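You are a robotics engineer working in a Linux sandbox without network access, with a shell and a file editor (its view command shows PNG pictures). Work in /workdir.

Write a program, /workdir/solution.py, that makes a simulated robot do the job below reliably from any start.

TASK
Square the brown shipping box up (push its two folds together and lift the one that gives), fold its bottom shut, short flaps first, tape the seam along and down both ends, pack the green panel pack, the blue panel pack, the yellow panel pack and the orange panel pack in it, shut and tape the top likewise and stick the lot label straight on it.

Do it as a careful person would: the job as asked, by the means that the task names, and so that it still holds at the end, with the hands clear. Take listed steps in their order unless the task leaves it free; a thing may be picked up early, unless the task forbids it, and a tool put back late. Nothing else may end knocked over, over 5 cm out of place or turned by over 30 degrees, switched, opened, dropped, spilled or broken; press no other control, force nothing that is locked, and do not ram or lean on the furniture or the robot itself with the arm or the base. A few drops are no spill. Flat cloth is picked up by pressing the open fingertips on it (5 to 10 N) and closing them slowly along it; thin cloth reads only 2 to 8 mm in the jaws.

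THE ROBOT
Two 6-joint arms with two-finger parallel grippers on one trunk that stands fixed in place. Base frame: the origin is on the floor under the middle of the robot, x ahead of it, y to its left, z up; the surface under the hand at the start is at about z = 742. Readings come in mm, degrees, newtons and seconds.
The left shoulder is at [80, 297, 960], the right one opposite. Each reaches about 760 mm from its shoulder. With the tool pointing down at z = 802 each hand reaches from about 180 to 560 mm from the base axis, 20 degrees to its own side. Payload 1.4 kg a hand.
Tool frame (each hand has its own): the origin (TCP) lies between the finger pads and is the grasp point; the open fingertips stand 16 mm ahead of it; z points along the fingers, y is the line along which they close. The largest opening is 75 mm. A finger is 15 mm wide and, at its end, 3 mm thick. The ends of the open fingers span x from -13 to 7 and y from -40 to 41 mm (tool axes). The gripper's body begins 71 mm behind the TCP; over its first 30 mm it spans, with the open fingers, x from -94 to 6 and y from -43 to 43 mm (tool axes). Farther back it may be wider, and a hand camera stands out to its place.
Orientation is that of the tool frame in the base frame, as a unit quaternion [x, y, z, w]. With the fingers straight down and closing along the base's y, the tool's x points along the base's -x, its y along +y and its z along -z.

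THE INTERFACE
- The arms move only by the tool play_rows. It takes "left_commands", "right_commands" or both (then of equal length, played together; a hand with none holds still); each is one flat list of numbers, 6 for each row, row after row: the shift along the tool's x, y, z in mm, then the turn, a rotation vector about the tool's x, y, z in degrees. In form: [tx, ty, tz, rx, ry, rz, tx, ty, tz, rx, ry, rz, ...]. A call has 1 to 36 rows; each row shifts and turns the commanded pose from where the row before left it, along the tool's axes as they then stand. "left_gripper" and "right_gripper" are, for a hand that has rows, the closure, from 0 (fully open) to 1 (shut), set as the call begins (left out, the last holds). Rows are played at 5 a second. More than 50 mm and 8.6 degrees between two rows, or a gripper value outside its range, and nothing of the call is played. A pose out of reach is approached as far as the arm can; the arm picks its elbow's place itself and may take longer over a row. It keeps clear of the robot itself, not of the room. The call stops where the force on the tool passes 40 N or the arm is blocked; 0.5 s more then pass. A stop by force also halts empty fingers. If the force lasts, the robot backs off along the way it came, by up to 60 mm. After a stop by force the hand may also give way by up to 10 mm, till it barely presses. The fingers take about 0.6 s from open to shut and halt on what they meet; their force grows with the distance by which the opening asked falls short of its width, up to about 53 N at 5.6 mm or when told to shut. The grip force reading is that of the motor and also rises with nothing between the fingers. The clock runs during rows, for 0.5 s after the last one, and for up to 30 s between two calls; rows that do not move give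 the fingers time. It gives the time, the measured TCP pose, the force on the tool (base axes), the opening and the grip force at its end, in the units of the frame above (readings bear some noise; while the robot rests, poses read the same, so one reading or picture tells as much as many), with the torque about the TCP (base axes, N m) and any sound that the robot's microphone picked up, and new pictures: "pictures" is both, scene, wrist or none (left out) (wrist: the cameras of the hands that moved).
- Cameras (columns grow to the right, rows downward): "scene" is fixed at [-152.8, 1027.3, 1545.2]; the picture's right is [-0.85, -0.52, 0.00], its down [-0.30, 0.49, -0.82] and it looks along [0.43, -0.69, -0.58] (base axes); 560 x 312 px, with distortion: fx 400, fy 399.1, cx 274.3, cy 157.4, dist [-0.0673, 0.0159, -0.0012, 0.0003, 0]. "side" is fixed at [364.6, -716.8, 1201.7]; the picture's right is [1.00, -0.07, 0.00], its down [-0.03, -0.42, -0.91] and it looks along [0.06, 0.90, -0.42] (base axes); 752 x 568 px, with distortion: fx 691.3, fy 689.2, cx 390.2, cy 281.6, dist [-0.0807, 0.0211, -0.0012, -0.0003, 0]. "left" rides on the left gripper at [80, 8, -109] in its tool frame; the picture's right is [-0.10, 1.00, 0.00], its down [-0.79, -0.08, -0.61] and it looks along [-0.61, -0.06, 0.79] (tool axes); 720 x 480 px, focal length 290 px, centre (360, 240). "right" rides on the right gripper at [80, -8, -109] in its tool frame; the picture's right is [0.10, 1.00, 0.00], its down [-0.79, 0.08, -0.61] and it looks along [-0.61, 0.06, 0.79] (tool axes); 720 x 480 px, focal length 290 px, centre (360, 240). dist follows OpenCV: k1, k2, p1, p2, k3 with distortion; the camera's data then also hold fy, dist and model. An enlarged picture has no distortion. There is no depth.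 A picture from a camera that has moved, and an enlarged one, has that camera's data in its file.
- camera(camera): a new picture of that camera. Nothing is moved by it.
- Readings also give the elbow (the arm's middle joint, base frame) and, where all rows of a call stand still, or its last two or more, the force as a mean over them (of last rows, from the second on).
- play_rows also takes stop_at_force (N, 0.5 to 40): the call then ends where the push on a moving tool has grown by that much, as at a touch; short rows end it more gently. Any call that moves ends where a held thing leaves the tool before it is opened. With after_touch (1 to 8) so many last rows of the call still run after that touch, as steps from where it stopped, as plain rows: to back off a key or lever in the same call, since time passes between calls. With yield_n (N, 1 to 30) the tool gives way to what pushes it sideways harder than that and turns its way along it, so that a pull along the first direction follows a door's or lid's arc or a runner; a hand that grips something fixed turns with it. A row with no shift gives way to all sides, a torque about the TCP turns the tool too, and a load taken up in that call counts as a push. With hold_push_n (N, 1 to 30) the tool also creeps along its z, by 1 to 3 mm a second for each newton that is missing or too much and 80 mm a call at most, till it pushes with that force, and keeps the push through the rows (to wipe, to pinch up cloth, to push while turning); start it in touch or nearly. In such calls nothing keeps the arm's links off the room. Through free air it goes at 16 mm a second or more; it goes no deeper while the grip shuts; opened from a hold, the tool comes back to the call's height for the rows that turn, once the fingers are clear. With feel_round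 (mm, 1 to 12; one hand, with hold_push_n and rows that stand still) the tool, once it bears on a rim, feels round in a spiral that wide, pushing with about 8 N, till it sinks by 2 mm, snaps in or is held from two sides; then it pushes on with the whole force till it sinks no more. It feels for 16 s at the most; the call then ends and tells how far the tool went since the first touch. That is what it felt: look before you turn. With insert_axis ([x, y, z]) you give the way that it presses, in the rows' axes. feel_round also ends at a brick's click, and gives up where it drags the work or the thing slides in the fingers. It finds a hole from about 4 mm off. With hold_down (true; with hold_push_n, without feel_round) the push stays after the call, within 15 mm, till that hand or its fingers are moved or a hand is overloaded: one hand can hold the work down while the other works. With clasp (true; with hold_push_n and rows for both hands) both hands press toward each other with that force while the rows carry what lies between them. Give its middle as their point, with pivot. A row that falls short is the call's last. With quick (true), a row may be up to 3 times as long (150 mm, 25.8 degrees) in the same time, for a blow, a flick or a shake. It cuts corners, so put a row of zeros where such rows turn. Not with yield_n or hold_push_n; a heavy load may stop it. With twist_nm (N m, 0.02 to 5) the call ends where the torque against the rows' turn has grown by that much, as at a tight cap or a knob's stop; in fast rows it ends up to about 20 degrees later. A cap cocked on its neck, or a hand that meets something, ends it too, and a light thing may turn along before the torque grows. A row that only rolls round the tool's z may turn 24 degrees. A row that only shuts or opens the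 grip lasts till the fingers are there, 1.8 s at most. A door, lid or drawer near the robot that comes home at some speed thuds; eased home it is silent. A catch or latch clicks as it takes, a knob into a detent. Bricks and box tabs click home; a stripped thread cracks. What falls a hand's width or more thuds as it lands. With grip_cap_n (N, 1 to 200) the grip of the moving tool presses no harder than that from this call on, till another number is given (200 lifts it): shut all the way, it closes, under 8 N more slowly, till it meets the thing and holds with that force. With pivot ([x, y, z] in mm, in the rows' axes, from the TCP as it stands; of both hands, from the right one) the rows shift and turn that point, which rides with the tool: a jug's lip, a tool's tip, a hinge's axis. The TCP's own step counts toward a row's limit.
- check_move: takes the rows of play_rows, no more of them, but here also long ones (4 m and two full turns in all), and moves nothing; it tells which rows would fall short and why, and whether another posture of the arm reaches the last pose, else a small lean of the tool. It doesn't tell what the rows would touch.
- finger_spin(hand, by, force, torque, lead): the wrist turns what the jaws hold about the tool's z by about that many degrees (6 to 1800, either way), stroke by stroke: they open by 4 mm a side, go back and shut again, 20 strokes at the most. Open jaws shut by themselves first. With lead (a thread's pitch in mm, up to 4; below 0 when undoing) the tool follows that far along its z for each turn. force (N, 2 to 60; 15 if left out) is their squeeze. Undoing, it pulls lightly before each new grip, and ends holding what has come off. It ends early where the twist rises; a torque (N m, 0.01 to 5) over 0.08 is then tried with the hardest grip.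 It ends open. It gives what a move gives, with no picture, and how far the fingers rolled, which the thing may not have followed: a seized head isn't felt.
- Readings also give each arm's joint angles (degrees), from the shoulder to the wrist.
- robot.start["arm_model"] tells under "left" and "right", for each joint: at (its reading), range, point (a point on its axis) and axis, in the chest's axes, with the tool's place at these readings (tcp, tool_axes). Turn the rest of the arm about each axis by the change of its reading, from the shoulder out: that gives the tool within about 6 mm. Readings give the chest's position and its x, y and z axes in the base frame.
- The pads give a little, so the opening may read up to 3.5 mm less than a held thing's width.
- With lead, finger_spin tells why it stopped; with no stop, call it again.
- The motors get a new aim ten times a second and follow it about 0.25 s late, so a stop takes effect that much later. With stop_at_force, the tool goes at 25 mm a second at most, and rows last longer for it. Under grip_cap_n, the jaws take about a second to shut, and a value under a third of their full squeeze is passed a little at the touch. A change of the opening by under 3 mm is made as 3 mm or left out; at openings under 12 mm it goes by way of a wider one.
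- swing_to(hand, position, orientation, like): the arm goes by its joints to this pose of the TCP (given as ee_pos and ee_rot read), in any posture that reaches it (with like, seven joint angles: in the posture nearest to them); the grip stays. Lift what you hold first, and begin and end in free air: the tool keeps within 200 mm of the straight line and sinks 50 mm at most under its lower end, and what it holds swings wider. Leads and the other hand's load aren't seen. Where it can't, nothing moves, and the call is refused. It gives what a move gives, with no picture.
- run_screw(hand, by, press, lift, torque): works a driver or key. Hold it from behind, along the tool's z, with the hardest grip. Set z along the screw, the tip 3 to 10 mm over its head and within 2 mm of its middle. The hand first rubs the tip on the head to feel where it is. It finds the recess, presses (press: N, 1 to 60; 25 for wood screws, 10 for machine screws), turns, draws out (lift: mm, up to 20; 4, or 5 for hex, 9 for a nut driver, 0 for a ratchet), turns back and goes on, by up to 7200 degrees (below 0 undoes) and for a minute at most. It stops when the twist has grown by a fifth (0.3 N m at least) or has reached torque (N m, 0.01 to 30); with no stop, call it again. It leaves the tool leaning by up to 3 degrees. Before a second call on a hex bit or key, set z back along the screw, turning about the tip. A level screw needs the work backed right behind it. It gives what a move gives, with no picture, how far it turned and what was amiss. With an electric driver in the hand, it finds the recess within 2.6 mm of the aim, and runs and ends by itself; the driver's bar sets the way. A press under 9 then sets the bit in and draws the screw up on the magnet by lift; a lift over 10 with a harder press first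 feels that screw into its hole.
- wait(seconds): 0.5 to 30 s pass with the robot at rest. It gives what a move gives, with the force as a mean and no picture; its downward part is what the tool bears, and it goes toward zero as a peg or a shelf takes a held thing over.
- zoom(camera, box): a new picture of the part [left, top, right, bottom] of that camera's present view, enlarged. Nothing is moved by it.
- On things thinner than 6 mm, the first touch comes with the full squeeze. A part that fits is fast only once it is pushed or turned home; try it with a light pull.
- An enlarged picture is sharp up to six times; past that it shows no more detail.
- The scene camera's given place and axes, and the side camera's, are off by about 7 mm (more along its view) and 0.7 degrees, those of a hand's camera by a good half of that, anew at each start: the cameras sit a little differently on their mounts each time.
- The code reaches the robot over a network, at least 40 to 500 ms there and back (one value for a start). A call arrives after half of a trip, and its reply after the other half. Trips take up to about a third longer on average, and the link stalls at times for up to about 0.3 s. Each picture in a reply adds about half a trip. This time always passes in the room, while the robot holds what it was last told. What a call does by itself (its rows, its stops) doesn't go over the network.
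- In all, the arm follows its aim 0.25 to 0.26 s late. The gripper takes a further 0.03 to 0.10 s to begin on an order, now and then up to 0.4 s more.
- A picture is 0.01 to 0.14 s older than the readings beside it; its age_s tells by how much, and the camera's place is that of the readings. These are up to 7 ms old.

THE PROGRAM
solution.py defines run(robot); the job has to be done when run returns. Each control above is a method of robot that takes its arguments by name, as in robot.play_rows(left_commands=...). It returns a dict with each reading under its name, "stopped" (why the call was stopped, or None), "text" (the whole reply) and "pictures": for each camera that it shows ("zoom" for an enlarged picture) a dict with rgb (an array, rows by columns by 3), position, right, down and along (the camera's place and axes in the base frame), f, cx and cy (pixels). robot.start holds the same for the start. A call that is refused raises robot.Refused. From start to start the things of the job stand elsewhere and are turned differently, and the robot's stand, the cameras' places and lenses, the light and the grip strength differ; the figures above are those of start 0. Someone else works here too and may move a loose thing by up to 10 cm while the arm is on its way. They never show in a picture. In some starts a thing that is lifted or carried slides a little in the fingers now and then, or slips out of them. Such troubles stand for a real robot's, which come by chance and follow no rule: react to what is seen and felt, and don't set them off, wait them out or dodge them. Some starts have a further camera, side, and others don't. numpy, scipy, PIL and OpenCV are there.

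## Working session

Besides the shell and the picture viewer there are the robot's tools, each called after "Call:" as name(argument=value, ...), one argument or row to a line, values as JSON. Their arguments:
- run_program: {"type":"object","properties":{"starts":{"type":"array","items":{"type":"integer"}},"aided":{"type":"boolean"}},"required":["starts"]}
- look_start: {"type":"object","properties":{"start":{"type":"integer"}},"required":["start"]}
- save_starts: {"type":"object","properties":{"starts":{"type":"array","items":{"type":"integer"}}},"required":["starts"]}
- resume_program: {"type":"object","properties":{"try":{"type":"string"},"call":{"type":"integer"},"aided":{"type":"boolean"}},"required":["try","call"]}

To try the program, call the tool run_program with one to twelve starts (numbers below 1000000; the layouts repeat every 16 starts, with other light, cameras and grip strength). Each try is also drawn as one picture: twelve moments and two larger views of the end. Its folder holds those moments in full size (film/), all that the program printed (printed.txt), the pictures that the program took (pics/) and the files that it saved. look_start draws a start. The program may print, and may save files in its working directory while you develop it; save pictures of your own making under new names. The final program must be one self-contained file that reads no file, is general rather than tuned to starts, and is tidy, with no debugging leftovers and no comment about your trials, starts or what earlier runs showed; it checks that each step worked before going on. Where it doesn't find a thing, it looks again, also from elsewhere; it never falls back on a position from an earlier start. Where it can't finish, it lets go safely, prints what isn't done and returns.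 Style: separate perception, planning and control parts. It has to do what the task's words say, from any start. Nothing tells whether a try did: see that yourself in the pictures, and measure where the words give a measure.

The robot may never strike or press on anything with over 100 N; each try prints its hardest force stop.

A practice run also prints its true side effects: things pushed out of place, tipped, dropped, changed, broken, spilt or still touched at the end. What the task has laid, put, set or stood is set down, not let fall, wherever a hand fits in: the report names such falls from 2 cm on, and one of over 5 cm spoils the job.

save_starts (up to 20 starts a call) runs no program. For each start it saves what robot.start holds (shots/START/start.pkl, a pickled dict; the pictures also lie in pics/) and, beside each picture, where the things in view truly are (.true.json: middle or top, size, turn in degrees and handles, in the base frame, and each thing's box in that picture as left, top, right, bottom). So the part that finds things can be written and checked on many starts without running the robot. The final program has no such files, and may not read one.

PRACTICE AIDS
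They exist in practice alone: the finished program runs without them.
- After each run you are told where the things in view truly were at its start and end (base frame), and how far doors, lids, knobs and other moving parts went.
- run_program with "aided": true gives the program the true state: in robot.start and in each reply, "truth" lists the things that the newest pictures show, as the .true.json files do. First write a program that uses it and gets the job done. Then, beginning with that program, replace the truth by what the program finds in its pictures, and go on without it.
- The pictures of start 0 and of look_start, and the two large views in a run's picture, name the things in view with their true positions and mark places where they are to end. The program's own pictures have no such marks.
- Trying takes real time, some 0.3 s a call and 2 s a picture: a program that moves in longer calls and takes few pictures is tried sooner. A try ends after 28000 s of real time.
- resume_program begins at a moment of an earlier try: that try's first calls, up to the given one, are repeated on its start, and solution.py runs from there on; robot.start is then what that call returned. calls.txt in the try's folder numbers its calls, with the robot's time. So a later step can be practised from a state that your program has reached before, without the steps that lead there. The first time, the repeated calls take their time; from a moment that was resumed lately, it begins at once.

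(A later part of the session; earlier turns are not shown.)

```bash
cd /workdir && cat src/90_job.py
```

```text
# ======================================================================================
# Control: the job
# ======================================================================================


class Job(Worker):
    """The steps of the job; each one looks before it acts and checks what it has done."""

    def __init__(self, robot):
        super().__init__(robot)
        self.spot = self.room = self.gun_home = self.label_place = None
        self.packed, self.tape_unchecked = [], False

    def steps(self):
        return [('look the table over', self.survey), ('square the box up', self.square), ('stand it bottom up', self.stand_up),
                ('fold the bottom shut', self.fold_bottom), ('tape the bottom', partial(self.tape, self.fold_bottom)),
                ('turn the box upright', self.flip),
                *[('pack the %s panel pack' % colour, partial(self.pack, colour)) for colour in PACK_COLOURS],
                ('fold the top shut', self.fold_top), ('tape the top', partial(self.tape, self.fold_top)),
                ('put the tape gun back', self.return_gun),
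                ('lay the lot label on', self.lay_label), ('press it down', self.press_label), ('take the hands clear', self.finish)]

    # ---- getting ready

    def calibrate(self):
        """Measures both arms' errors by viewing the still scene from many postures; gives the scene's points."""
        rig, postures = self.rig, np.array(CALIBRATION_POSTURES, float)
        for hand in sorted(HANDS, key=lambda hand: -SIDE[hand] * rig.tool(hand).p[1]):
            rig.arms[hand].errors[:] = 0
            rig.travel(hand, rig.arms[hand].forward(postures[0]), self.scene.blocks(), WIDEST)
        views = []
        for posture in postures:
            rig.sweep({hand: [posture] for hand in HANDS})
            views += rig.look(*HANDS)
        points, sound = calibrate_arms(rig.arms, views)
        if not sound:
            raise Setback('the arms could not be calibrated')
        return points

    def survey(self):
        self.scene.fixed = FURNITURE + [find_card(self.calibrate()), NOT_YET_SEEN[1]]
        views = self.look_around()
        for name in self.scene:
            self.note(name, views)
        error = height_error(self.scene, views)
        for arm in self.rig.arms.values():
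            arm.errors[8] -= error
        for view in views:
            view.place()
        for name in self.scene:
            self.find(name, views)
        self.scene.fixed, self.scene.table = self.scene.fixed[:-1], find_table(views)
        self.spot, self.room = self.plan.work_spot()
        self.gun_home = self.scene['tape gun'].pose

    def hand_for(self, colour):
        return 'left' if self.locate(colour).pose.p[1] > self.spot.p[1] else 'right'

    def take_pack(self, hand, colour, tilts):
        self.take(hand, colour, lambda thing: need(*self.plan.pack_grip(thing, hand, tilts), 'grip the %s' % title(colour), -10))

    def free_pack(self, hand, colour):
        """Pushes a pack away from whatever keeps the fingers from closing round it."""
        goal, motion = self.plan.freeing(self.scene[colour], hand)
        self.go(hand, motion.steps[0], 0)
        self.rig.move(hand, *motion.steps[1:], step=8)
        self.scene[colour].pose = goal
        self.face(hand, goal.p, heading(outward(hand, goal.p)), 230, 62)
        self.find(colour, self.rig.look(hand))

    def move_pack(self, colour, room):
        """Sets a pack down out of the way, where it is easy to pick up."""
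        hand = self.hand_for(colour)
        if self.plan.pack_grip(self.scene[colour], hand, ANY_TILT)[1] < -8:
            self.free_pack(hand, colour)
        self.take_pack(hand, colour, ANY_TILT)
        load = self.rig.loads[hand]
        grips = [load.grip, Pose(load.grip.p, axes(-EZ, load.grip.R[:, 0] * EX))]
        self.set_down(hand, self.plan.parking(load.thing, hand, grips, room, range(0, 360, 45)))

    def make_room(self, room):
        for name in self.plan.in_the_way(room):
            self.persist(self.turn_gun if name == 'tape gun' else partial(self.move_pack, name), np.vstack([room, self.room]))

    # ---- squaring the box up

    def square(self):
        """Opens the flat box and works its corners till they stay square."""
        box = self.see_box(sleeve(self.scene['box'].joints[0]))
        for height in (-1, -2.3, .2, -1.6, -.4, -3, -1, -2, 0):
            box, shift = self.lay_sleeve_out(box)
            if box.joints[0] < 5:
                self.part_folds(box.pose, height)
                box = self.see_box(sleeve(12))
            else:
                self.raise_fold(box.pose, box.joints[0], shift)
                box = self.see_box(sleeve(88), box.pose @ Pose(EX * shift))
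            if box.joints[0] > 82:
                return
        raise Failure('the box does not open')

    def lay_sleeve_out(self, box):
        """Draws the flat box to where both hands reach its folds, and clears the room round it."""
        for may_drag in (True, True, False):
            goal, shift, room = self.plan.squaring_plan(box.pose, self.spot, may_drag and box.joints[0] < 5)
            self.make_room(room)
            if goal is box.pose:
                return box, shift
            self.perform([Motion(hand, dragging_path(box.pose, goal, hand)) for hand in HANDS], 7)
            box = self.see_box(pose=goal)

    def part_folds(self, flat, height):
        """Pushes the folds together, harder and harder, and lifts the right one; that takes a push right on its crease."""
        rig = self.rig
        for hand, step in fold_pinch(flat, 2, 0, 12).items():
            self.go(hand, step.moved(EZ * 30), 0)
        self.confirm_box()
        height += self.feel_height(flat)

        def pinch(*how):
            left, right = fold_pinch(flat, *how).values()
            return {'left': [left], 'right': [right.moved(EZ * height)]}

        def closing():
            return sum(rig.overshoot(hand) for hand in HANDS)
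        rig.follow(pinch(2, 0, 12), step=7)
        rig.settle('right', .7)
        for force in (1, 5):
            rig.follow(pinch(2, force), step=4)
        slack = closing()
        for force in (8, 11, 14, 17, 20) if slack < 18 else ():
            rig.follow(pinch(30, force), step=4)
            if closing() > np.clip(slack, -4, 8) - 7:
                rig.follow(together([fold_raising(flat, angle, fold_lift) for angle in (50, 62)]), step=7)
                break
        rig.follow(together([fold_pinch(flat, 30, 2), fold_pinch(flat, 12, 0, 12)]), step=8)
        rig.follow({hand: [rig.target(hand).moved(EZ * 40)] for hand in HANDS})

    def feel_height(self, flat):
        """How much higher than expected the right fingertip finds the flat box's top."""
        rig = self.rig
        top = [fold_lift(flat @ Pose((-165, 0, 4.5 + above)), 2, -EZ * force) for above, force in ((20, 0), (0, 0), (0, 4))]
        rig.move('right', top[0])
        rig.move('right', *top[1:], step=6, rest=1)
        error = np.clip(-rig.overshoot('right'), -6, 6)
        rig.move('right', top[0], fold_pinch(flat, 2, 0, 12)['right'].moved(EZ * 25))
        return error

    def raise_fold(self, flat, angle, shift):
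        """Raises the right fold and bends the corners past square, so that they spring back to it."""
        strokes = squaring_strokes(flat, shift, angle)
        for hand, opening in zip(HANDS, (0, HOOK_OPENING)):
            self.go(hand, strokes['ready'][hand][0], opening)
        self.confirm_box()
        for name, stroke in strokes.items():
            self.rig.follow(stroke, step=14 if name == 'leave' else 8, rest=4 * (name == 'bend'))
            if name == 'shift' and not self.finish_shift(stroke):
                self.rig.follow({hand: (strokes['ready'][hand] + strokes['raise'][hand])[::-1] for hand in HANDS}, step=8)
                break

    def finish_shift(self, stroke):
        """Repeats the shift with the left fingertip higher if that is caught, as on the mat's edge; tells whether it got there."""
        rig, (left, right) = self.rig, stroke.values()
        for lift in (15, 24):
            if rig.overshoot('left') < -20:
                rig.follow({'left': left[:1] + [step.moved(EZ * lift) for step in left], 'right': right[:1] + right}, step=8)
        return rig.overshoot('left') > -25

    def stand_up(self):
        tube = self.see_box()
        if self.plan.both(self.plan.roll, tube.pose, self.spot, *MOVABLE)[1] < -8:
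            goal = self.plan.rolling_start(tube.pose, self.spot)
            self.move_box(self.plan.align, goal, 'turn the sleeve')
            self.see_box(pose=goal)
        self.move_box(self.plan.roll, self.spot, 'stand the box up')
        standing = standing_box(UPTURNED_RIM, spread=6, variants=[partial(sleeve, 88)])
        if self.see_box(standing, at_height(self.spot, UPTURNED_RIM)) is not standing:
            raise Setback('the box has not stood up')
        self.scene.put(standing_box(UPTURNED_RIM), standing.pose)

    def move_box(self, way, goal, what):
        motions = need(*self.plan.both(way, self.scene['box'].pose, goal, *MOVABLE), what, -8)
        self.make_room(np.vstack([self.plan.swept(motions), self.room]))
        self.perform(motions)

    def turn_box(self, yaw, tolerance):
        """Turns the standing box on the spot with a fingertip at each of two opposite corners."""
        for _ in range(ATTEMPTS):
            box = self.scene['box'].pose
            if abs(wrap(yaw - box.yaw)) < tolerance:
                return
            across = level((yaw + box.yaw) / 2 + 90)
            goal = flat_pose(box.p + across * np.clip((self.spot.p - box.p) @ across, -15, 15), yaw)
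            motions, score = self.plan.both(self.plan.spin, box, goal)
            if score < 8:
                motions, score = max((motions, score), self.plan.both(self.plan.spin, box, flat_pose(box.p, yaw), ends=True),
                                     key=lambda plan: plan[1])
            self.perform(need(motions, score, 'turn the box'))
            self.see_box(pose=goal)

    def slide_box_back(self):
        self.turn_box(facing_robot(*self.scene['box'].pose.p[:2]).yaw, 8)
        self.move_box(self.plan.shove, self.spot, 'slide the box back')
        return self.see_box(pose=at_height(self.spot, self.scene['box'].z))

    def box_on_spot(self):
        """Looks at the standing box, and slides it back to the work spot if it has strayed."""
        box = self.see_box()
        return self.slide_box_back() if at_height(self.spot, box.z).gap(box.pose)[0] > 45 else box

    def flip(self):
        self.turn_box(facing_robot(*self.see_box().pose.p[:2]).yaw, 4)
        if self.plan.both(self.plan.flip, self.scene['box'].pose, self.spot, *MOVABLE)[1] < 0:
            self.slide_box_back()
        self.move_box(self.plan.flip, self.spot, 'turn the box over')
        box = self.see_box(standing_box(UPRIGHT_RIM), at_height(self.spot, UPRIGHT_RIM)).pose
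        if shows_taped_top(self.rig.look(*HANDS), at_height(box, UPTURNED_RIM)):
            self.scene.put(standing_box(UPTURNED_RIM, 90, 90), at_height(box, UPTURNED_RIM))
            raise Setback('the box has not turned over')

    # ---- folding flaps

    def crease(self, box, hands, start):
        """Bends short flaps from this angle far down into the box, so that they spring back to about level."""
        rig = self.rig
        rig.follow({hand: [short_flap(box, hand, a, force=4.5) for a in [*range(start, 161, 10), 166]] for hand in hands}, step=10, rest=3)
        rig.follow({hand: [short_flap(box, hand, a) for a in range(156, 55, -10)]
                    + [short_flap(box, hand, 55, 60), short_flap(box, hand, 10, 100)] for hand in hands}, step=14)

    def fold_long(self, box, hands):
        """Folds long flaps down, the near one ahead, pressing as hard as each crease asks; tells whether they went."""
        rig, at = self.rig, partial(long_flap, box.pose)
        angles = {hand: long_flap_angles(box)[hand] for hand in hands}
        before = {hand: max(angle - 18, -10) for hand, angle in angles.items()}
        forces = dict.fromkeys(hands, 5.5)
        for hand in hands:
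            self.go(hand, at(hand, before[hand], 0, 95), FLAP_OPENING[hand])
        rig.follow({hand: [at(hand, before[hand])] for hand in hands}, step=10)
        for _ in range(20):
            limits = {'left': angles.get('right', 90) / 1.3 if angles.get('right', 90) < 80 else 90, 'right': angles.get('left', 90) * 1.3}
            aims = {hand: min(angles[hand] + 13, limits[hand] + 13, 90) for hand in hands}
            rig.follow({hand: [at(hand, aims[hand], forces[hand])] for hand in hands}, step=8)
            for hand in hands:
                lag = -rig.overshoot(hand)
                angles[hand], forces[hand] = aims[hand] - lag, forces[hand] + lag / 7
            if max(angles[hand] - aims[hand] for hand in hands) > 30 or max(forces.values()) > 13:
                break
            if min(angles.values()) > 75:
                rig.follow({hand: [at(hand, 90, forces[hand] + 1)] for hand in hands}, step=8, rest=2)
                return True
        rig.follow({hand: [at(hand, min(aims[hand], 45), radius=80), at(hand, 0, radius=110)] for hand in hands}, step=12)
        return False

    def let_flaps_go(self, box):
        self.rig.follow({hand: [long_flap(box, hand, a, max(0, a - 48) / 7) for a in range(90, 29, -10)]
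                         + [long_flap(box, hand, 30, 0, 95, 70)] for hand in HANDS}, step=10)
        if self.see_box(standing_box(box.p[2], 80, 48)).joints[3:].min() < 35:
            raise Setback('a long flap has not stayed folded')

    def start_short_flaps(self, box):
        """Bends both short flaps in far enough that they stay between the long ones and brace the open box."""
        at = partial(short_flap_start, box)
        for hand in HANDS:
            self.go(hand, at(hand, -12, 0, 100), PAD_OPENING)
        self.confirm_box()
        self.rig.follow({hand: [at(hand, a, np.clip(a / 5, 0, 3.3)) for a in range(-12, 70, 9)]
                         + [at(hand, 50), at(hand, 20), at(hand, 10, 0, 95)] for hand in HANDS}, step=8)

    def fold_bottom(self):
        box = self.box_on_spot()
        if not any(long_flap_angles(box).values()):
            if box.joints[1:3].min() < 25:
                self.start_short_flaps(box.pose)
            for hand in HANDS:
                self.go(hand, short_flap(box.pose, hand, 10, 100), 0)
            self.rig.follow({hand: [short_flap(box.pose, hand, 25)] for hand in HANDS}, step=14)
            self.crease(box.pose, HANDS, 60)
            box = self.see_box(standing_box(UPTURNED_RIM, 85, 0))
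        if not self.fold_long(box, HANDS):
            raise Setback('the long flaps are blocked')
        self.let_flaps_go(box.pose)

    def fold_top(self):
        """The packs leave room to crease the right short flap only; the left one is held down till a long flap covers it."""
        rig, box = self.rig, self.box_on_spot()
        at = {'left': partial(short_flap, box.pose, 'left', aside=28), 'right': partial(short_flap, box.pose, 'right')}
        short_first = not any(long_flap_angles(box).values())
        if short_first:
            for hand in HANDS:
                self.go(hand, at[hand](-30, 55), 0)
            self.confirm_box()
            rig.follow({hand: [at[hand](a, force=np.clip(a / 5, 0, 4.5)) for a in range(-10, 91, 10)] for hand in HANDS}, step=10)
            rig.move('left', at['left'](96, 40, 5, 19), at['left'](96, 40, 14, 19), step=8)
            self.crease(box.pose, ['right'], 100)
            rig.move('left', at['left'](96, 40, 0, 25), at['left'](96, 60, 0, 30), at['left'](96, 60, 19, 30), step=8)
        if not self.fold_long(box, ['right']):
            raise Setback('the near flap is blocked')
        rig.move('right', *[long_flap(box.pose, 'right', 90, force, 38, 17) for force in (8, 19)], step=8)
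        if short_first:
            rig.move('left', at['left'](90, 60, 0, 30), at['left'](60, 80, 0, 30), at['left'](10, 110), step=12)
        if not self.fold_long(box, ['left']):
            raise Setback('the far flap is blocked')
        self.let_flaps_go(box.pose)

    # ---- packing

    def pack(self, colour):
        x, y, layer = PACK_SLOTS[len(self.packed)]
        slot = x, y, MAT_Z + 2 * BOARD + (self.packed[-2].size[2] if layer else 0)
        if self.scene[colour].pose or not self.lies_in_box(colour, slot):
            if not self.lies_in_box(colour, slot, self.put_in(colour, slot)):
                raise Setback('the %s is not seen in the box' % title(colour))
        self.packed.append(self.scene.pop(colour))

    def lies_in_box(self, colour, slot, views=()):
        """Whether these views, or else a look straight down, show a pack in the box."""
        box, top = self.scene['box'].pose, slot[2] + self.scene[colour].size[2]
        if not shows_pack(views, colour, box, top):
            self.face('right', box.p, box.yaw + 150, 270, 78)
            views = self.rig.look('right')
        return shows_pack(views, colour, box, top)

    def put_in(self, colour, slot):
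        """Sets a pack down in its slot; gives a view of it from above."""
        rig, hand = self.rig, self.hand_for(colour)
        if self.plan.pack_grip(self.scene[colour], hand, UPRIGHT)[1] < 0:
            self.move_pack(colour, self.room)
        self.take_pack(hand, colour, UPRIGHT)
        box = self.see_box().pose

        def way_in():
            self.check_load(hand)
            return need(*self.plan.packing(box, hand, rig.loads[hand], slot), 'reach into the box').steps
        entry, *inside = way_in()
        self.go(hand, entry, then=inside)
        *way, low, standing = way_in()
        rig.move(hand, *way, step=12)
        rig.settle(hand)
        rig.move(hand, low, step=9)
        rig.move(hand, standing, step=4)
        if rig.tool(hand).p[2] - standing.pose.p[2] > 15:
            rig.move(hand, *way[::-1], step=12)
            raise Setback('the %s does not go down' % title(colour))
        self.release(hand, rig.opening(hand) + 9)
        rig.move(hand, *way[::-1], step=15)
        return rig.look(hand)

    # ---- taping

    def fetch_gun(self):
        """Draws a gun that lies too far out, or leans on something, to a better place in a loose grip."""
        tool = self.take('right', 'tape gun', lambda gun: need(*self.plan.fetching_grip(gun), 'fetch the tape gun'), LOOSE_GRIP)
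        load = self.rig.loads['right']
        load.centre, shift = 0 * EZ, self.plan.fetching(load.thing, tool)
        self.rig.move('right', withdrawn(tool, 30).moved(shift), tool.moved(shift), step=8)
        self.let_lie('right', tape_gun() if load.thing.rest == 'leaning' else load.thing, load.thing.source.moved(shift))

    def topple_gun(self):
        motion = need(*self.plan.toppling(self.scene['tape gun']), 'tip the tape gun over')
        self.go('right', motion.steps[0], 0)
        self.rig.move('right', *motion.steps[1:], step=8)
        self.scene.put(tape_gun(), None)

    def lift_gun(self, *places):
        """Takes the gun in a grip that can lay it at these places."""
        if self.plan.carry_grip(self.locate('tape gun'))[1] < -8:
            self.fetch_gun()
        self.take('right', 'tape gun', lambda gun: need(*self.plan.carry_grip(gun, *places), 'grip the tape gun', -8))
        load = self.rig.loads['right']
        camera_over_tail = load.grip.R[0, 0] < 0
        return self.check_gun() if camera_over_tail else load

    def turn_gun(self, room):
        """Lays the gun out of the way, turned so that the wrist can take it in its working grip, or else put it right side up."""
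        load = self.lift_gun()
        grips, bearings = ([WORK_GRIP], (76, 90, 104)) if load.thing.rest == 'flat' else ([TAIL_GRIP, *righting_path()], (120, 135, 150))
        self.set_down('right', self.plan.parking(load.thing, 'right', [load.grip, *grips], room, (*bearings, *np.negative(bearings))))

    def upright_gun(self):
        """Finds the gun; after a fall it is laid flat, and if the plate is then up, swung over by its tail in a loose grip."""
        if self.locate('tape gun').rest == 'leaning':
            self.fetch_gun()
        if self.locate('tape gun').rest == 'standing':
            self.topple_gun()
        if self.locate('tape gun').rest == 'overturned':
            self.turn_gun(self.room)
            self.take('right', 'tape gun', lambda gun: TAIL_GRIP, LOOSE_GRIP)
            load = self.rig.loads['right']
            load.centre, path = 0 * EZ, [load.thing.source @ pose for pose in righting_path()]
            self.rig.move('right', *path, step=12)
            self.let_lie('right', tape_gun(), at_height(path[-1] @ Pose(R=turn(EZ, 180)) @ TAIL_GRIP.inv(), GUN_Z))
        if self.scene['tape gun'].rest != 'flat':
            raise Setback('the tape gun does not lie on its plate')
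        return self.scene['tape gun']

    def tape(self, fold_again):
        if not self.tape_unchecked:
            if self.box_on_spot().joints[3:].min() < 30:
                self.turn_box(self.spot.yaw, 8)
                fold_again()
            self.turn_box(TAPING_YAW, 7)
            gun = self.take_gun_to_work()
            self.lay_tape(self.see_box().pose)
            self.tape_unchecked = True
            self.set_down('right', gun.source)
        self.locate('tape gun')
        holds, self.tape_unchecked = self.tape_holds(), False
        if not holds:
            raise Setback('the tape does not run all along the seam and down both ends')

    def tape_holds(self):
        yaw = self.scene['box'].pose.yaw
        views = self.watch_box((yaw - 10, yaw + 140))
        box = self.find('box', views)
        self.face('right', box.pose @ (HALF_LENGTH, 0, -28), box.pose.yaw + 160, 230, 40)
        return box.joints[3:].min() > 78 and not (tape_contrasts(box.pose, views + self.rig.look('right')) < TAPE_CONTRAST).any()

    def take_gun_to_work(self):
        gun = self.upright_gun()
        if self.plan.gripping(gun, gun.pose, 'right', WORK_GRIP) < 3:
            self.persist(self.turn_gun, self.room)
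            self.upright_gun()
        self.take('right', 'tape gun', lambda gun: WORK_GRIP)
        self.rig.shift('right', EZ * (GUN_LIFT - 55), step=15)
        return self.check_gun().thing

    def check_gun(self):
        if not self.check_load('right'):
            raise Setback('the tape gun has slid in the fingers')
        return self.rig.loads['right']

    def lay_tape(self, box):
        """Rolls tape up the right end, along the seam and down the left end, while the left hand holds the flaps and the box."""
        rig = self.rig
        steady = need(*self.plan.steadying(box, rig.loads['right']), 'hold the box for taping').steps
        self.go('right', taping_strokes(box, rig.loads['right'].grip)['ready'][0])
        self.check_gun()
        self.go('left', seam_hold(box, 80), WIDEST)
        rig.move('left', seam_hold(box, 45), seam_hold(box, 30, 11), seam_hold(box, 0, 11), step=8, rest=2)
        self.scene.put(standing_box(box.p[2], 90, 90, 10), box)
        strokes = taping_strokes(box, self.check_gun().grip)
        self.roll_on(strokes['up'])
        self.roll_on(strokes['over'])
        rig.move('left', seam_hold(box), seam_hold(box, 30), step=12)
        self.go('left', steady[0], 0)
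        rig.move('left', *steady[1:], step=8)
        rig.move('right', *strokes['along'], step=8)
        self.roll_on(strokes['down'] + strokes['cut'])
        rig.move('left', *steady[1::-1], step=12)
        rig.travel('left', self.rest_pose('left'), self.scene.blocks())
        rig.move('right', *strokes['off'], step=14)

    def roll_on(self, stroke):
        """Presses the roller on where the stroke begins to press, and shifts the rest to where the surface is felt to be."""
        rig = self.rig
        pressed = next(k for k, step in enumerate(stroke) if step.push.any()) + 2
        rig.move('right', *stroke[:pressed], step=8)
        beyond = rig.overshoot('right')
        if beyond > 20:
            raise Setback('the roller finds nothing to press on')
        felt = unit(stroke[pressed].push) * np.clip(beyond, -5, 8)
        rig.move('right', *[step.moved(felt) for step in stroke[pressed:]], step=8)

    def return_gun(self):
        gun = self.upright_gun()
        if moved_much(self.gun_home, gun.pose, 15, 8):
            if self.plan.carry_grip(gun, self.gun_home)[1] < -8:
                self.turn_gun(self.room)
            self.lift_gun(self.gun_home)
            if moved_much(self.gun_home, self.set_down('right', self.gun_home).pose, 25, 12):
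                raise Setback('the tape gun does not lie where it lay')

    # ---- labelling

    def lay_label(self):
        if self.label_place:
            return
        rig, box = self.rig, self.see_box().pose
        if not rig.loads['left']:
            self.peel_label(box)
        for _ in range(2):
            place, pitch = need(*self.plan.label_place(box, rig.loads['left'].grip), 'lay the label on')
            over, *lowering = label_lowering(place, pitch)
            self.square_label(over)
        self.hand_label_over(place, [pose @ rig.loads['left'].grip for pose in lowering])

    def peel_label(self, box):
        rig, where = self.rig, self.scene['lot label'].pose.p
        self.face('left', where, heading(outward('left', where)), 230, 62)
        label = self.find('lot label', rig.look('left'))
        bearing, way, tilt = need(*self.plan.label_pinch(label, box), 'take the label')
        ready, pinch, *off = peeling_path(label.pose, label_grip(bearing, way, tilt))
        self.go('left', ready, LABEL_OPENING)
        rig.settle('left')
        rig.move('left', pinch, step=8)
        rig.settle('left')
        rig.grip('left', 0)
        rig.move('left', *off, step=6)
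        rig.loads['left'] = Load(label, label_grip(bearing, way))

    def square_label(self, over):
        """Brings the label to this pose over its place, as the right camera sees it from above."""
        rig, label, grip = self.rig, self.scene['lot label'], self.rig.loads['left'].grip
        self.go('left', over @ grip)
        self.face('right', over.p, over.yaw - 130, 220, 72)
        twist = label_twist(label, rig.look('right'), rig.tool('left') @ grip.inv())
        rig.loads['left'] = twist and Load(label, twist.inv() @ grip)
        if not twist:
            raise Setback('the label is not in the fingers')
        rig.move('left', over @ rig.loads['left'].grip, step=8)
        rig.settle('left')

    def hand_label_over(self, place, lowering):
        """Lays the label down, and lets go of it while a right fingertip holds it on the box."""
        rig = self.rig
        rig.move('left', *lowering, step=5)
        rig.loads['left'], self.label_place = None, place
        try:
            dab = label_dab(place, self.come_to_dab(), 25)
            rig.move('right', *dab[1:4], step=8)
        finally:
            rig.grip('left', 8)
        near, *farther = label_leaving(lowering[-1])
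        rig.move('left', near, step=4)
        rig.move('left', *farther, step=10)
        rig.move('right', *dab[4:], step=8)

    def come_to_dab(self):
        R = need(*self.plan.dabbing(self.label_place, self.rig.spheres('left')), 'press the label on', -15)
        self.go('right', label_dab(self.label_place, R, 25)[0], 0)
        return R

    def press_label(self):
        self.go('left', self.rest_pose('left'))
        R = self.come_to_dab()
        self.rig.move('right', *[step for y in (25, 0, -30) for step in label_dab(self.label_place, R, y)], step=8)
        views = self.watch_box()
        stuck = fit_shape(self.scene['lot label'].shape, views, self.label_place)
        if not stuck.sound() or abs(wrap(stuck.pose.yaw - self.find('box', views).pose.yaw, 90)) > 8:
            raise Failure('the label does not lie straight on the box')

    def finish(self):
        for hand in HANDS:
            self.go(hand, self.rest_pose(hand))

    def give_up(self):
        """Sets down what the hands hold and takes them out of the way."""
        self.recover()
        if self.rig.loads['left']:
            self.go('left', (self.scene['lot label'].pose @ self.rig.loads['left'].grip).moved(EZ * 15))
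            self.release('left', LABEL_OPENING)
        self.finish()


def run(robot):
    job = Job(robot)
    steps = job.steps()
    try:
        while steps:
            job.persist(steps[0][1])
            steps.pop(0)
        print('The box is packed, taped and labelled.')
    except Exception as failure:        # whatever the cause, the hands must let go
        print('Stopped because %s. Not done: %s.' % (failure, '; '.join(name for name, _ in steps)))
        try:
            job.persist(job.give_up)
        except Exception as failure:
            print('The hands could not be cleared because %s.' % failure)
```

```bash
cd /workdir && cat src/65_planner.py; grep -n "def pack_grips" -A22 src/55_strokes.py
```

```text
# ======================================================================================
# Planning: choosing places, grips and attitudes
# ======================================================================================

AMPLE = 20.0        # a rating, in mm to spare, that needs no bettering
GUN_LIFT = 145.0
PACK_OPENING, GUN_OPENING = 58.0, 60.0
HANDLING = {'tape gun': (GUN_OPENING, 200), **dict.fromkeys(PACK_COLOURS, (PACK_OPENING, 12))}     # opening and grip force
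LOOSE_GRIP = 10     # a force that lets the gun swivel between the fingers


class Motion:
    """One hand's waypoints, with its opening and what it holds."""

    def __init__(self, hand, steps, opening=0, load=None):
        self.hand, self.steps, self.opening, self.load = hand, [as_step(step) for step in steps], opening, load


def best(options, rating, enough=AMPLE):
    """The first option that rates well enough, else the best, and its rating; `rating(option, floor)` may give up at the floor."""
    choice, top = None, -np.inf
    for option in options:
        score = rating(option, top)
        if score > top:
            choice, top = option, score
        if top >= enough:
            break
    return choice, top


def need(choice, score, what, least=-3):
    if score < least:
        raise Setback('there is no room or reach to ' + what)
    return choice


def moved_much(before, after, distance=10, angle=6):
    return (before.gap(after) > vec(distance, angle)).any()


def facing_robot(x, y):
    """The box's pose at a place, turned so that both hands can clasp its ends."""
    return flat_pose((x, y, MAT_Z), -90 + y / 7)


def footprint(pose, size, centre=(0, 0, 0)):
    """Low spheres that cover a rectangle on the table."""
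    xs, ys = (np.linspace(-1, 1, int(length / 28) + 1) * (length / 2 - 16) for length in size[:2])
    return np.array([(*(pose @ (centre[0] + x, centre[1] + y, 0))[:2], TABLE_Z + 30, 24) for x in xs for y in ys])


class Planner:
    """Chooses among the ways to do a piece of work by their reach and clearance."""

    def __init__(self, arms, scene):
        self.arms, self.scene = arms, scene
        self.missed = []        # the tool poses of grips that have failed

    def space(self, *without, spheres=None):
        return Space(self.scene.blocks(*without), spheres)

    def spheres(self, motion, step):
        arm = self.arms[motion.hand]
        return Body(arm, motion.opening, motion.load and motion.load.spheres).spheres(arm.angles_for(step.pose)[0])

    def swept(self, motions):
        return np.vstack([self.spheres(motion, step) for motion in motions for step in motion.steps])

    def rate(self, motion, floor=-np.inf, space=None, touched=None):
        """What a motion has to spare in reach and clearance; near the fingertips it may come close to what it touches."""
        score = AMPLE
        for step in motion.steps:
            score = min(score, 3 * self.arms[motion.hand].angles_for(step.pose, step.forces(motion.load))[1])
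            if score <= floor:
                return score
        for step, surface in zip(motion.steps, touched or itertools.repeat(None)) if space else ():
            spheres = self.spheres(motion, step)
            gaps = space.arm_gaps(spheres)
            if surface:
                from_tip = np.linalg.norm(spheres[:, :3] - step.pose @ step.at, axis=1)
                gaps = np.minimum(gaps, surface.gaps(spheres) + np.maximum(0, 25 - .3 * from_tip))
            score = min(score, gaps.min())
            if score <= floor:
                break
        return score

    def choose(self, motions, space, touched=None):
        return best(motions, partial(self.rate, space=space, touched=touched))

    def over_table(self, *without):
        """The obstacles for a hand that works right down at the table top."""
        return Space(self.scene.blocks(*without)[1:])

    def in_the_way(self, spheres):
        low = spheres[spheres[:, 2] - spheres[:, 3] < GUN_Z + 45]
        return [name for name in MOVABLE
                if name in self.scene and self.scene[name].pose and Space(self.scene[name].blocks()).gaps(low).min() < 5]

    # ---- looking

    def viewpoint(self, hand, point, bearing, space, distance=340, steepness=48):
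        """A tool pose whose camera sees a point in the free part of its picture, looking about along this bearing."""
        def pose(turned, tilted, nearer, roll):
            ray = level(bearing + turned) * cosd(steepness + tilted) - EZ * sind(steepness + tilted)
            R = axes(ray, level(bearing + turned + 90)) @ turn(EZ, roll) @ turn(EX, -20)
            return Pose(point - ray * distance * (1 - nearer / 100), R) @ self.arms[hand].mount().inv()
        changes = sorted(itertools.product((0, 20, -20, 40, -40, 65, -65), (0, -10, 10, -20), (0, 15), (0, 30, -30, 60, -60)),
                         key=lambda change: np.abs(change) @ (1, 2, 1.5, .6))
        motion = need(*self.choose((Motion(hand, [pose(*change)], WIDEST) for change in changes), space), 'look at the work', 5)
        return motion.steps[0].pose

    # ---- the box

    def roll(self, tube, spot, hand, space, first=0):
        pitches = sorted(range(94, 131, 3), key=lambda pitch: abs(pitch - 113))
        return self.choose((Motion(hand, rolling_path(tube, spot, hand, pitch)[first:], CLASP_OPENING) for pitch in pitches), space)

    def flip(self, box, spot, hand, space):
        options = itertools.product((130, 150, 110), (180, 160, 200, 140), (118, 105, 131, 144, 157, 92))
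        return self.choose((Motion(hand, flipping_path(box, spot, hand, *option)) for option in options), space)

    def shove(self, box, spot, hand, space):
        options = itertools.product((180, 150, 210), (92, 270, 110, 250))
        return self.choose((Motion(hand, shoving_path(box, spot, hand, *option)) for option in options), space)

    def align(self, tube, goal, hand, space):
        return self.choose((Motion(hand, aligning_path(tube, goal, hand, pitch), WIDEST) for pitch in (140, 125, 155, 170)), space)

    def spin(self, box, goal, hand, space, ends=False):
        way = np.sign(wrap(goal.yaw - box.yaw))
        stations = [box.blend(at_height(goal, box.p[2]), part) for part in (0, 0, 0, .25, .5, .75, 1, 1, 1)]
        presses = [(0, 22), (0, 0)] + [(1, 0)] * 5 + [(0, 0), (0, 22)]
        normal = unit(wall_push(stations[4], hand, way, ends, DOWN, 1).push)
        motions = (Motion(hand, [wall_push(at, hand, way, ends, R, *press) for at, press in zip(stations, presses)])
                   for R in attitudes(normal, (45, 30, 10), (0, 25, -25, 45, -45)))
        return self.choose(motions, space, [Space(standing_box(box.p[2], 90, 90).blocks(at)) for at in stations])

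    def both(self, way, start, goal, *without, **options):
        """Both hands' motions in moving the box, and their joint rating."""
        motions, scores = zip(*(way(start, goal, hand, self.space('box', *without), **options) for hand in HANDS))
        return list(motions), min(scores)

    def work_at(self, spot):
        """The main motions of all the work on the standing box at this spot."""
        motions = self.both(self.flip, spot, spot, *MOVABLE)[0] + self.both(self.roll, spot, spot, *MOVABLE, first=8)[0]
        for rim in (UPTURNED_RIM, UPRIGHT_RIM):
            box, turned = at_height(spot, rim), flat_pose(at_height(spot, rim).p, TAPING_YAW)
            motions += [Motion(hand, [short_flap(box, hand, -30, 55), short_flap(box, hand, 160, 45, 4.5), long_flap(box, hand, -10, 0, 95),
                                      long_flap(box, hand, -10), long_flap(box, hand, 20, 9), long_flap(box, hand, 90, 7)]) for hand in HANDS]
            steps = [stroke[-1] for stroke in taping_strokes(turned, WORK_GRIP).values()]
            motions.append(Motion('right', steps, 22, Load(self.scene['tape gun'], WORK_GRIP)))
        load = Load(pack('blue'), Pose((-4, 0, -4), DOWN))
        slots = [(x, y, MAT_Z + 7 + 40 * layer) for x, y, layer in PACK_SLOTS]
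        return motions + [self.packing(box, HANDS[k // 2], load, slot)[0] for k, slot in enumerate(slots)]

    def work_spot(self):
        """Where the box is to stand for all the work on it, and the room that this work takes, as spheres."""
        space, plans = self.space('box', *MOVABLE), []
        for x, y in itertools.product((395, 380, 410, 425), (-20, 0, -40, 20, -55)):
            spot = facing_robot(x, y)
            motions = self.work_at(spot)
            room = np.vstack([self.swept(motions), (x, y, TABLE_Z + 30, np.hypot(HALF_LENGTH, HALF_WIDTH) + 15)])
            score = min(self.scene.inset([spot.p]) - 80, *(self.rate(motion, space=space) for motion in motions))
            plans.append((score - 1.5 * len(self.in_the_way(room)), spot, room))
        score, spot, room = max(plans, key=lambda plan: plan[0])
        return need(spot, score, 'work on the box', -15), room

    def squaring(self, flat, goal, shift, spot, floor=-np.inf):
        """The rating of squaring the box up after drawing it to a goal, and the room that this takes."""
        tube, strokes = goal @ Pose(EX * shift), squaring_strokes(goal, shift)
        motions = [Motion(hand, path[::-8], HOOK_OPENING * (hand == 'right')) for stroke in strokes.values() for hand, path in stroke.items()]
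        motions += [Motion(hand, [fold_pinch(goal, 2, 0, 12)[hand], fold_pinch(goal, 30, 16)[hand]]) for hand in HANDS]
        motions += [Motion(hand, dragging_path(flat, goal, hand)[3:6:2]) for hand in HANDS if goal is not flat]
        space = self.over_table('box', *MOVABLE)
        lying = footprint(goal, *sleeve().bulk[0])
        score = min(self.scene.inset(lying) + 25, AMPLE if goal is flat else space.gaps(lying).min() + 15)
        for motion in motions:
            score = min(score, self.rate(motion, floor, space)) if score > floor else score
        if score <= floor:
            return score, None
        rolls, rolling = self.both(self.roll, tube, spot, *MOVABLE)
        room = [self.swept(motions + rolls), footprint(tube, *sleeve(90).bulk[0])]
        if goal is not flat:
            passed = np.vstack([footprint(flat.blend(goal, part), *sleeve().bulk[0]) for part in (.35, .7, 1)])
            room.append(passed[Space(sleeve().blocks(flat.moved(EZ * 22))).gaps(passed) > -20])
        return min(score, rolling), np.vstack(room)

    def squaring_plan(self, flat, spot, may_drag):
        """Where to draw the flat box, how far to shift it as it opens, and the room needed."""
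        options = [(flat, shift) for shift in (0, 30, 60, 90, 120)]
        for x, y, shift in itertools.product((400, 420, 440, 460), range(30, -151, -30), (0, 50, 100)) if may_drag else ():
            options.append((facing_robot(x, y) @ Pose(-EX * shift), shift))

        def cost(goal, shift):
            return abs(shift) / 60 + (0 if goal is flat else 3 + flat.gap(goal)[0] / 60)

        def rating(option, floor):
            score, room = self.squaring(flat, *option, spot, floor + cost(*option)) if 12 - cost(*option) > floor else (floor, None)
            return floor if room is None else min(score, 12) - cost(*option) - 3 * len(self.in_the_way(room))
        (goal, shift), _ = best(sorted(options, key=lambda option: cost(*option)), rating)
        return goal, shift, self.squaring(flat, goal, shift, spot)[1]

    def rolling_start(self, tube, spot):
        """Where to shove the lying sleeve so that it can be stood up from there."""
        def rating(goal, floor):
            lying = footprint(goal, *sleeve(90).bulk[0])
            score = min(self.both(self.roll, goal, spot, *MOVABLE)[1], self.over_table('box', *MOVABLE).gaps(lying).min() + 15, 10)
            cost = tube.gap(goal)[0] / 25
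            return min(score, self.both(self.align, tube, goal, *MOVABLE)[1]) - cost if score - cost > floor else floor
        return best((facing_robot(x, y) for x in (425, 400, 450) for y in range(30, -121, -30)), rating)[0]

    def steadying(self, box, load):
        """How the left fingertips, with their straight edges down, hold the box beside the seam while the gun passes."""
        strokes = taping_strokes(box, load.grip)
        passing = Motion('right', strokes['over'][-1:] + strokes['along'][:-1] + strokes['down'][1::5] + strokes['down'][2:3] + strokes['cut'][-1:], 22, load)
        spots, force = [box @ (x, 58, 1.5) for x in (-40, 0, 40)], 17 if box.p[2] > UPRIGHT_RIM + FLAP / 2 else 15
        motions = (Motion('left', [touch(spot - R[:, 2] * 22, -EZ, R, 0, 8), touch(spot, -EZ, R), touch(spot, -EZ, R, force)])
                   for spot in spots for R in attitudes(-box.R[:, 1]) + attitudes(box.R[:, 0]) if R[2, 0] < -.5)
        top = Space(standing_box(box.p[2], 90, 90).blocks(box))
        return self.choose(motions, self.space('box', spheres=self.swept([passing])), [top] * 3)

    # ---- loose things

    def gripping(self, thing, pose, hand, grip, floor=-np.inf):
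        """The rating of a grip on a thing that lies at this pose."""
        tool, lift = pose @ grip, GUN_LIFT if grip is WORK_GRIP else 55 * (grip.p[2] < 55)
        return self.rate(Motion(hand, [tool, withdrawn(tool, lift)], HANDLING[thing.name][0]), floor, self.over_table(thing.name))

    def opening(self, thing, tool):
        """How wide there is room to open the fingers round a thing."""
        space, least = self.over_table(thing.name), HANDLING[thing.name][0]
        return best((least + 14, least + 7, least), lambda mm, _: space.gaps(placed_spheres(tool, hand_spheres(mm))).min(), 6)[0]

    def hover(self, hand, tool, heights):
        """A pose above this one, at the first of these heights that is well in reach."""
        return best((withdrawn(tool, height) for height in heights), lambda pose, _: self.rate(Motion(hand, [pose])))[0]

    def way_back(self, hand, load):
        """The place that a held thing was taken from, or a nearer one if it cannot be set down there."""
        source = load.thing.source
        return best((source.moved(-outward(hand, source.p) * nearer) for nearer in (0, 30, 60, 90)),
                    lambda place, _: self.rate(Motion(hand, [place @ load.grip, withdrawn(place @ load.grip, 55)])), -10)[0]

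    def carry_grip(self, gun, *places):
        """The most upright grip that takes the gun from where it lies to these places, and its rating."""
        def rating(grip, floor):
            ratings = [self.gripping(gun, pose, 'right', squared(grip), floor) for pose in places]
            return min(self.gripping(gun, gun.pose, 'right', grip, floor), 10 if grip.R[1, 2] == 0 else -3, *ratings)
        return best(gun_grips(gun), rating, 10)

    def fetching_grip(self, gun):
        """A slanting grip on a gun that lies far out or leans on something, and its rating."""
        space = Space(self.scene.blocks(gun.name) + gun.blocks()[2:])

        def rating(grip, floor):
            return self.rate(Motion('right', [gun.pose @ grip, withdrawn(gun.pose @ grip, 55)], GUN_OPENING), floor, space)
        return best((grip.moved((-back, 0, 6)) for back in (0, 30) for grip in gun_grips(gun, (0, .3, .55), (0, .47, .8))), rating, 3)

    def fetching(self, gun, tool):
        """The shift that draws the gripped gun nearer and clear of other things."""
        space = self.over_table(gun.name)

        def rating(shift, floor):
            spheres = placed_spheres(gun.source.moved(shift), gun.spheres)
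            return min(space.gaps(spheres).min(), self.scene.inset(spheres), self.rate(Motion('right', [tool.moved(shift)]), floor, space))
        return best((turn(EZ, aside) @ outward('right', tool.p) * -100 for aside in (0, 35, -35, 70, -70, 95, -95)), rating, 10)[0]

    def toppling(self, gun):
        """The fingertips' motion that tips a standing gun over, onto its plate if that side is free, and its rating."""
        space, roll = self.over_table(gun.name), gun.pose @ (110, 0, 58)

        def push(way):
            motions = (Motion('right', pushing_path(roll - way * 35, way, 65, R)) for R in attitudes(way, (5, 30), (0, 20, -20, 35, -35)))
            motion, score = self.choose(motions, space)
            return motion, min(score, space.gaps(placed_spheres(gun.pose.moved(way * 50), gun.spheres)).min() + 20)
        return max((push(side * gun.pose.R[:, 1]) for side in (-1, 1)), key=lambda plan: min(plan[1], 0))

    def pack_grip(self, thing, hand, tilts):
        """The best grip on a lying pack, among those that have not failed where it lies, and its rating."""
        grips = [grip for grip in pack_grips(thing, hand, tilts)
                 if not upended(thing) and all(moved_much(thing.pose @ grip, tool) for tool in self.missed)]
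        rating = partial(self.gripping, thing, thing.pose, hand)
        grip, _ = best(grips, lambda grip, _: rating(grip) - 12 * np.linalg.norm(grip.R[:2, 2]))
        return grip, rating(grip) if grip else -np.inf

    def freeing(self, thing, hand):
        """A place near a hemmed-in or upended pack where it can be gripped, and the fingertips' motion that pushes it there."""
        space = self.over_table(thing.name)

        def nudge(way, distance):
            goal = thing.pose @ Pose(way * distance)
            motions = (Motion(hand, nudging_path(thing, way, distance, R)) for R in attitudes(goal.R @ way, (5, 30), (0, 20, -20, 35, -35)))
            return goal, *self.choose(motions, space, [Space(thing.blocks(at)) for at in [thing.pose] * 2 + [goal] * 3])

        def rating(option, floor):
            way = [thing.pose @ Pose(np.multiply(*option) * part) for part in (.3, .65, 1)]
            passed = np.vstack([placed_spheres(pose, thing.spheres) for pose in way])
            score = min(self.scene.inset(passed) - 10, space.gaps(passed).min() + 10)
            grips = pack_grips(thing, hand, ANY_TILT) if score > floor else ()
            score = min(score, best(grips, partial(self.gripping, thing, way[-1], hand), 5)[1])
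            return min(score, nudge(*option)[2] + 4) if score > floor else score
        options = ((way, distance) for distance in ((80,) if upended(thing) else (30, 60, 90, 130)) for way in (EY, -EY, EX, -EX))
        return nudge(*need(*best(options, rating, 5), 'push the %s clear' % title(thing.name), -5))[:2]

    def packing(self, box, hand, load, slot):
        for apex in (215, 320, 600):
            motion, score = self.choose((Motion(hand, packing_path(box, hand, load, slot, tilt, apex), 46, load) for tilt in (15, 22, 30, 38)), None)
            if score > 3:
                break
        return motion, score

    def parking(self, thing, hand, grips, room, bearings):
        """The nearest place outside the room where a thing can lie, turned from the arm's line by one of these bearings."""
        for other in (self.scene[name] for name in MOVABLE if name in self.scene and name != thing.name):
            if other.pose:
                room = np.vstack([room, placed_spheres(other.pose, np.column_stack([cuboid((24, 56, 0)), [30] * 8]))])
        room = room[room[:, 2] - room[:, 3] < GUN_Z + 50]
        space, poses = Space(self.scene.blocks(thing.name)[1:], room), []
        for x, y, bearing in itertools.product(range(180, 620, 20), range(140, 760, 20), bearings):
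            place = vec(x, y * SIDE[hand], thing.z)
            poses.append(flat_pose(place, heading(outward(hand, place)) + bearing))

        def rating(pose, floor):
            spheres = placed_spheres(pose, thing.spheres)
            score = self.scene.inset(spheres) - 10
            score = min(score, space.gaps(spheres).min()) if score > floor else score
            for grip in grips:
                score = min(score, self.gripping(thing, pose, hand, grip, floor)) if score > floor else score
            return score
        poses.sort(key=lambda pose: vec(1, .5) @ thing.source.gap(pose))
        return need(*best(poses, rating), 'put the %s aside' % title(thing.name), 0)

    # ---- the label

    def label_place(self, box, grip):
        """Where on the box's top, lengthwise beside the seam, and at what pitch the left hand can lay the label."""
        top, others = Space(self.scene['box'].blocks()), self.space('box')

        def rating(option, floor):
            over, *_, laid = label_lowering(*option)
            ways = [laid @ flat_pose((0, 0, 0), yaw) @ grip for yaw in (-6, 6)] + [over @ grip] + label_leaving(laid @ grip)[1:]
            return self.rate(Motion('left', ways), floor, others, [top] * 3)
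        return best(itertools.product([box @ flat_pose((0, y, 3), yaw) for y in (37, -37) for yaw in (-90, 90)], (24, 30, 36, 42)), rating, 11)

    def label_pinch(self, label, box):
        """The bearing, the way round and the tilt with which the left hand pinches the label's free end."""
        space, feeder = self.space('lot label'), Space(label.blocks()[:1])

        def rating(option, floor):
            path = peeling_path(label.pose, label_grip(*option))
            score = self.rate(Motion('left', path, LABEL_OPENING), floor, space, [feeder] * len(path))
            return min(score, self.label_place(box, label_grip(*option[:2]))[1]) if score > floor else score
        options = itertools.product((0, 15, -15, 30, -30, 45, -45), (-1, 1), (18, 24, 30, 36))
        return best(sorted(options, key=lambda option: abs(option[0]) + 8 * option[1] + 2 * option[2]), rating, 11)

    def dabbing(self, place, left_arm):
        """The right hand's attitude for pressing the label on while the left hand still holds it."""
        top, space = Space(self.scene['box'].blocks()), self.space('box', spheres=left_arm)
        return best(attitudes(-place.R[:, 1], (20, 35, 50)), lambda R, floor: self.rate(Motion('right', label_dab(place, R, 25)[:3]), floor, space, [top] * 3))


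269:def pack_grips(thing, hand, tilts):
270-    """Ways to hold a pack across its width, as tool poses in its frame; one that tilts sideways reaches deeper."""
271-    out = outward(hand, thing.pose.p) @ thing.pose.R
272-    slopes = dict.fromkeys(tuple(np.clip(out * np.tan(np.radians(tilt)), (-1.2, -aside, 0), (1.2, aside, 0)))
273-                           for aside in (.2, .4) for tilt in tilts)
274-    return [Pose((way * 4, -8 * slope[1], -4 - min(25 * abs(slope[1]), 5)), axes(slope - EZ, way * EX))
275-            for slope in slopes for way in (1, -1)]
276-
277-
278-def upended(thing):
279-    return thing.size[2] > thing.size[0]
280-
281-
282-def pushing_path(point, normal, distance, R):
283-    """The shut fingertips' way down behind a point, on along a level direction and up again."""
284-    start, end = touch(point, normal, R, 0, 7), touch(point + normal * distance, normal, R, 0, 7)
285-    return [start.moved(EZ * 45), start, touch(point + normal * distance, normal, R, .7), end, end.moved(EZ * 45)]
286-
287-
288-def nudging_path(thing, way, distance, R):
289-    """A push along one of a pack's axes: low, so that it slides, or high to lay it flat."""
290-    depth = 20 if upended(thing) else thing.size[2] - 14
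291-    return pushing_path(thing.pose @ (-way * thing.size / 2 - EZ * depth), thing.pose.R @ way, distance, R)
```

```bash
cd /workdir && cat tools/packgrips.py; python3 tools/packgrips.py 126 | cut -c1-200 | tail -70
```

```text
exec(open('tools/lib.py').read())
rows=[]
for d in sorted(glob.glob('runs/*/log.pkl')):
    r=int(d[5:8])
    if r not in [int(a) for a in sys.argv[1:]]: continue
    L=pickle.load(open(d,'rb'))
    for i,e in enumerate(L):
        if e['where'][-3:]==['take_pack','take','grip'] and e['args'].get('grip_cap_n')==12:
            h='left' if 'left_commands' in e['args'] else 'right'
            try: j=job_at(L,e['n']-1)
            except Exception as x: continue
            tool=j.plan.missed[-1]
            name=min((c for c in PACK_COLOURS if c in j.scene and j.scene[c].pose),key=lambda c:j.scene[c].pose.gap(tool)[0])
            T=lambda e:e['truth'][name+' panel pack']
            nxt=L[i+1:i+8]; says=' '.join(s for x in [e]+nxt for s in x['say'] if 'PRINT' in s)
            lift=[x for x in nxt if x['where'][-1]=='take']
            loads=[s for x in L[i:i+16] for s in x['say'] if s.startswith('load')][:2]
            rows.append((round(np.degrees(np.arcsin(abs(tool.R[2,1])))),d[5:-8],e['n'],name,'pitch',round(np.degrees(np.arcsin(tool.R[2,0]))),'open',L[i-1][h+'_width'],'w',e[h+'_width'],lift[0][h+'_width'] if lift else None,*loads,says[20:70]))
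for r in sorted(rows):
    if r[0]>5 or r[-1]: print(*r)
print(len(rows))
0 126_start245 52 orange pitch 0 open 72.2 w 45.2 14.8 load True [-4.3 -0.  -2.5] a move was stopped in row 7 (right hand): the held
0 126_start246 359 yellow pitch 0 open 72.0 w 0.0 57.9 the grip on the yellow panel pack missed.
5 126_start245 360 blue pitch -11 open 71.8 w 0.0 57.3 the grip on the blue panel pack missed.
7 126_start238 316 green pitch -24 open 71.9 w 47.9 45.9 load True [-6.  -0.8 -6.5] load True [-5.1 -0.3 -4.9] 
7 126_start247 154 blue pitch -24 open 65.4 w 46.0 46.0 load True [ 5.5 -0.9 -5.5] load True [ 5.2 -0.6 -6.2] 
8 126_start237 335 blue pitch -9 open 65.3 w 47.2 46.2 load True [-3.9  1.1 -7.5] load True [-4.   0.9 -6.5] 
11 126_start228 372 blue pitch -32 open 71.5 w 51.0 47.5 load True [  4.    1.3 -11. ] a move was stopped in row 3 (left hand): the held 
11 126_start228 413 blue pitch -19 open 71.5 w 51.0 46.0 load True [  3.8   1.3 -10.4] load True [ 0.9  1.4 -7.8] 
11 126_start244 335 blue pitch -32 open 72.2 w 50.5 47.8 load True [  5.9   1.3 -10.6] a move was stopped in row 1 (left hand): the held 
11 126_start247 351 green pitch -17 open 71.8 w 50.2 45.2 load True [  6.7   1.2 -10.5] load True [-1.3  1.2 -6.7] 
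11 126_start247 461 green pitch -1 open 63.8 w 0.0 57.8 load True [-3.8  3.2 -8.3] the grip on the green panel pack missed.
22 126_start227 334 blue pitch -9 open 58.4 w 54.0 46.6 load True [ -3.9  -2.8 -10.1] load False [ -3.9  -2.8 -10.1] 
22 126_start243 323 blue pitch -9 open 58.3 w 55.2 48.0 load True [ -2.5  -3.  -10.8] a move was stopped in row 5 (left hand): the held 
22 126_start247 421 green pitch 2 open 57.0 w 54.3 41.4 load True [-2.8  3.  -9.1] a move was stopped in row 3 (left hand): the held 
22 126_start247 473 green pitch 2 open 57.8 w 54.3 29.6 load True [-3.8  3.2 -8.3] a move was stopped in row 4 (left hand): the held 
22 126_start247 513 green pitch 2 open 57.0 w 55.9 57.8 a move was out of reach.
22 126_start247 524 green pitch -5 open 71.4 w 32.7 None back('a move was stopped in row 1 (left hand): the
80
```

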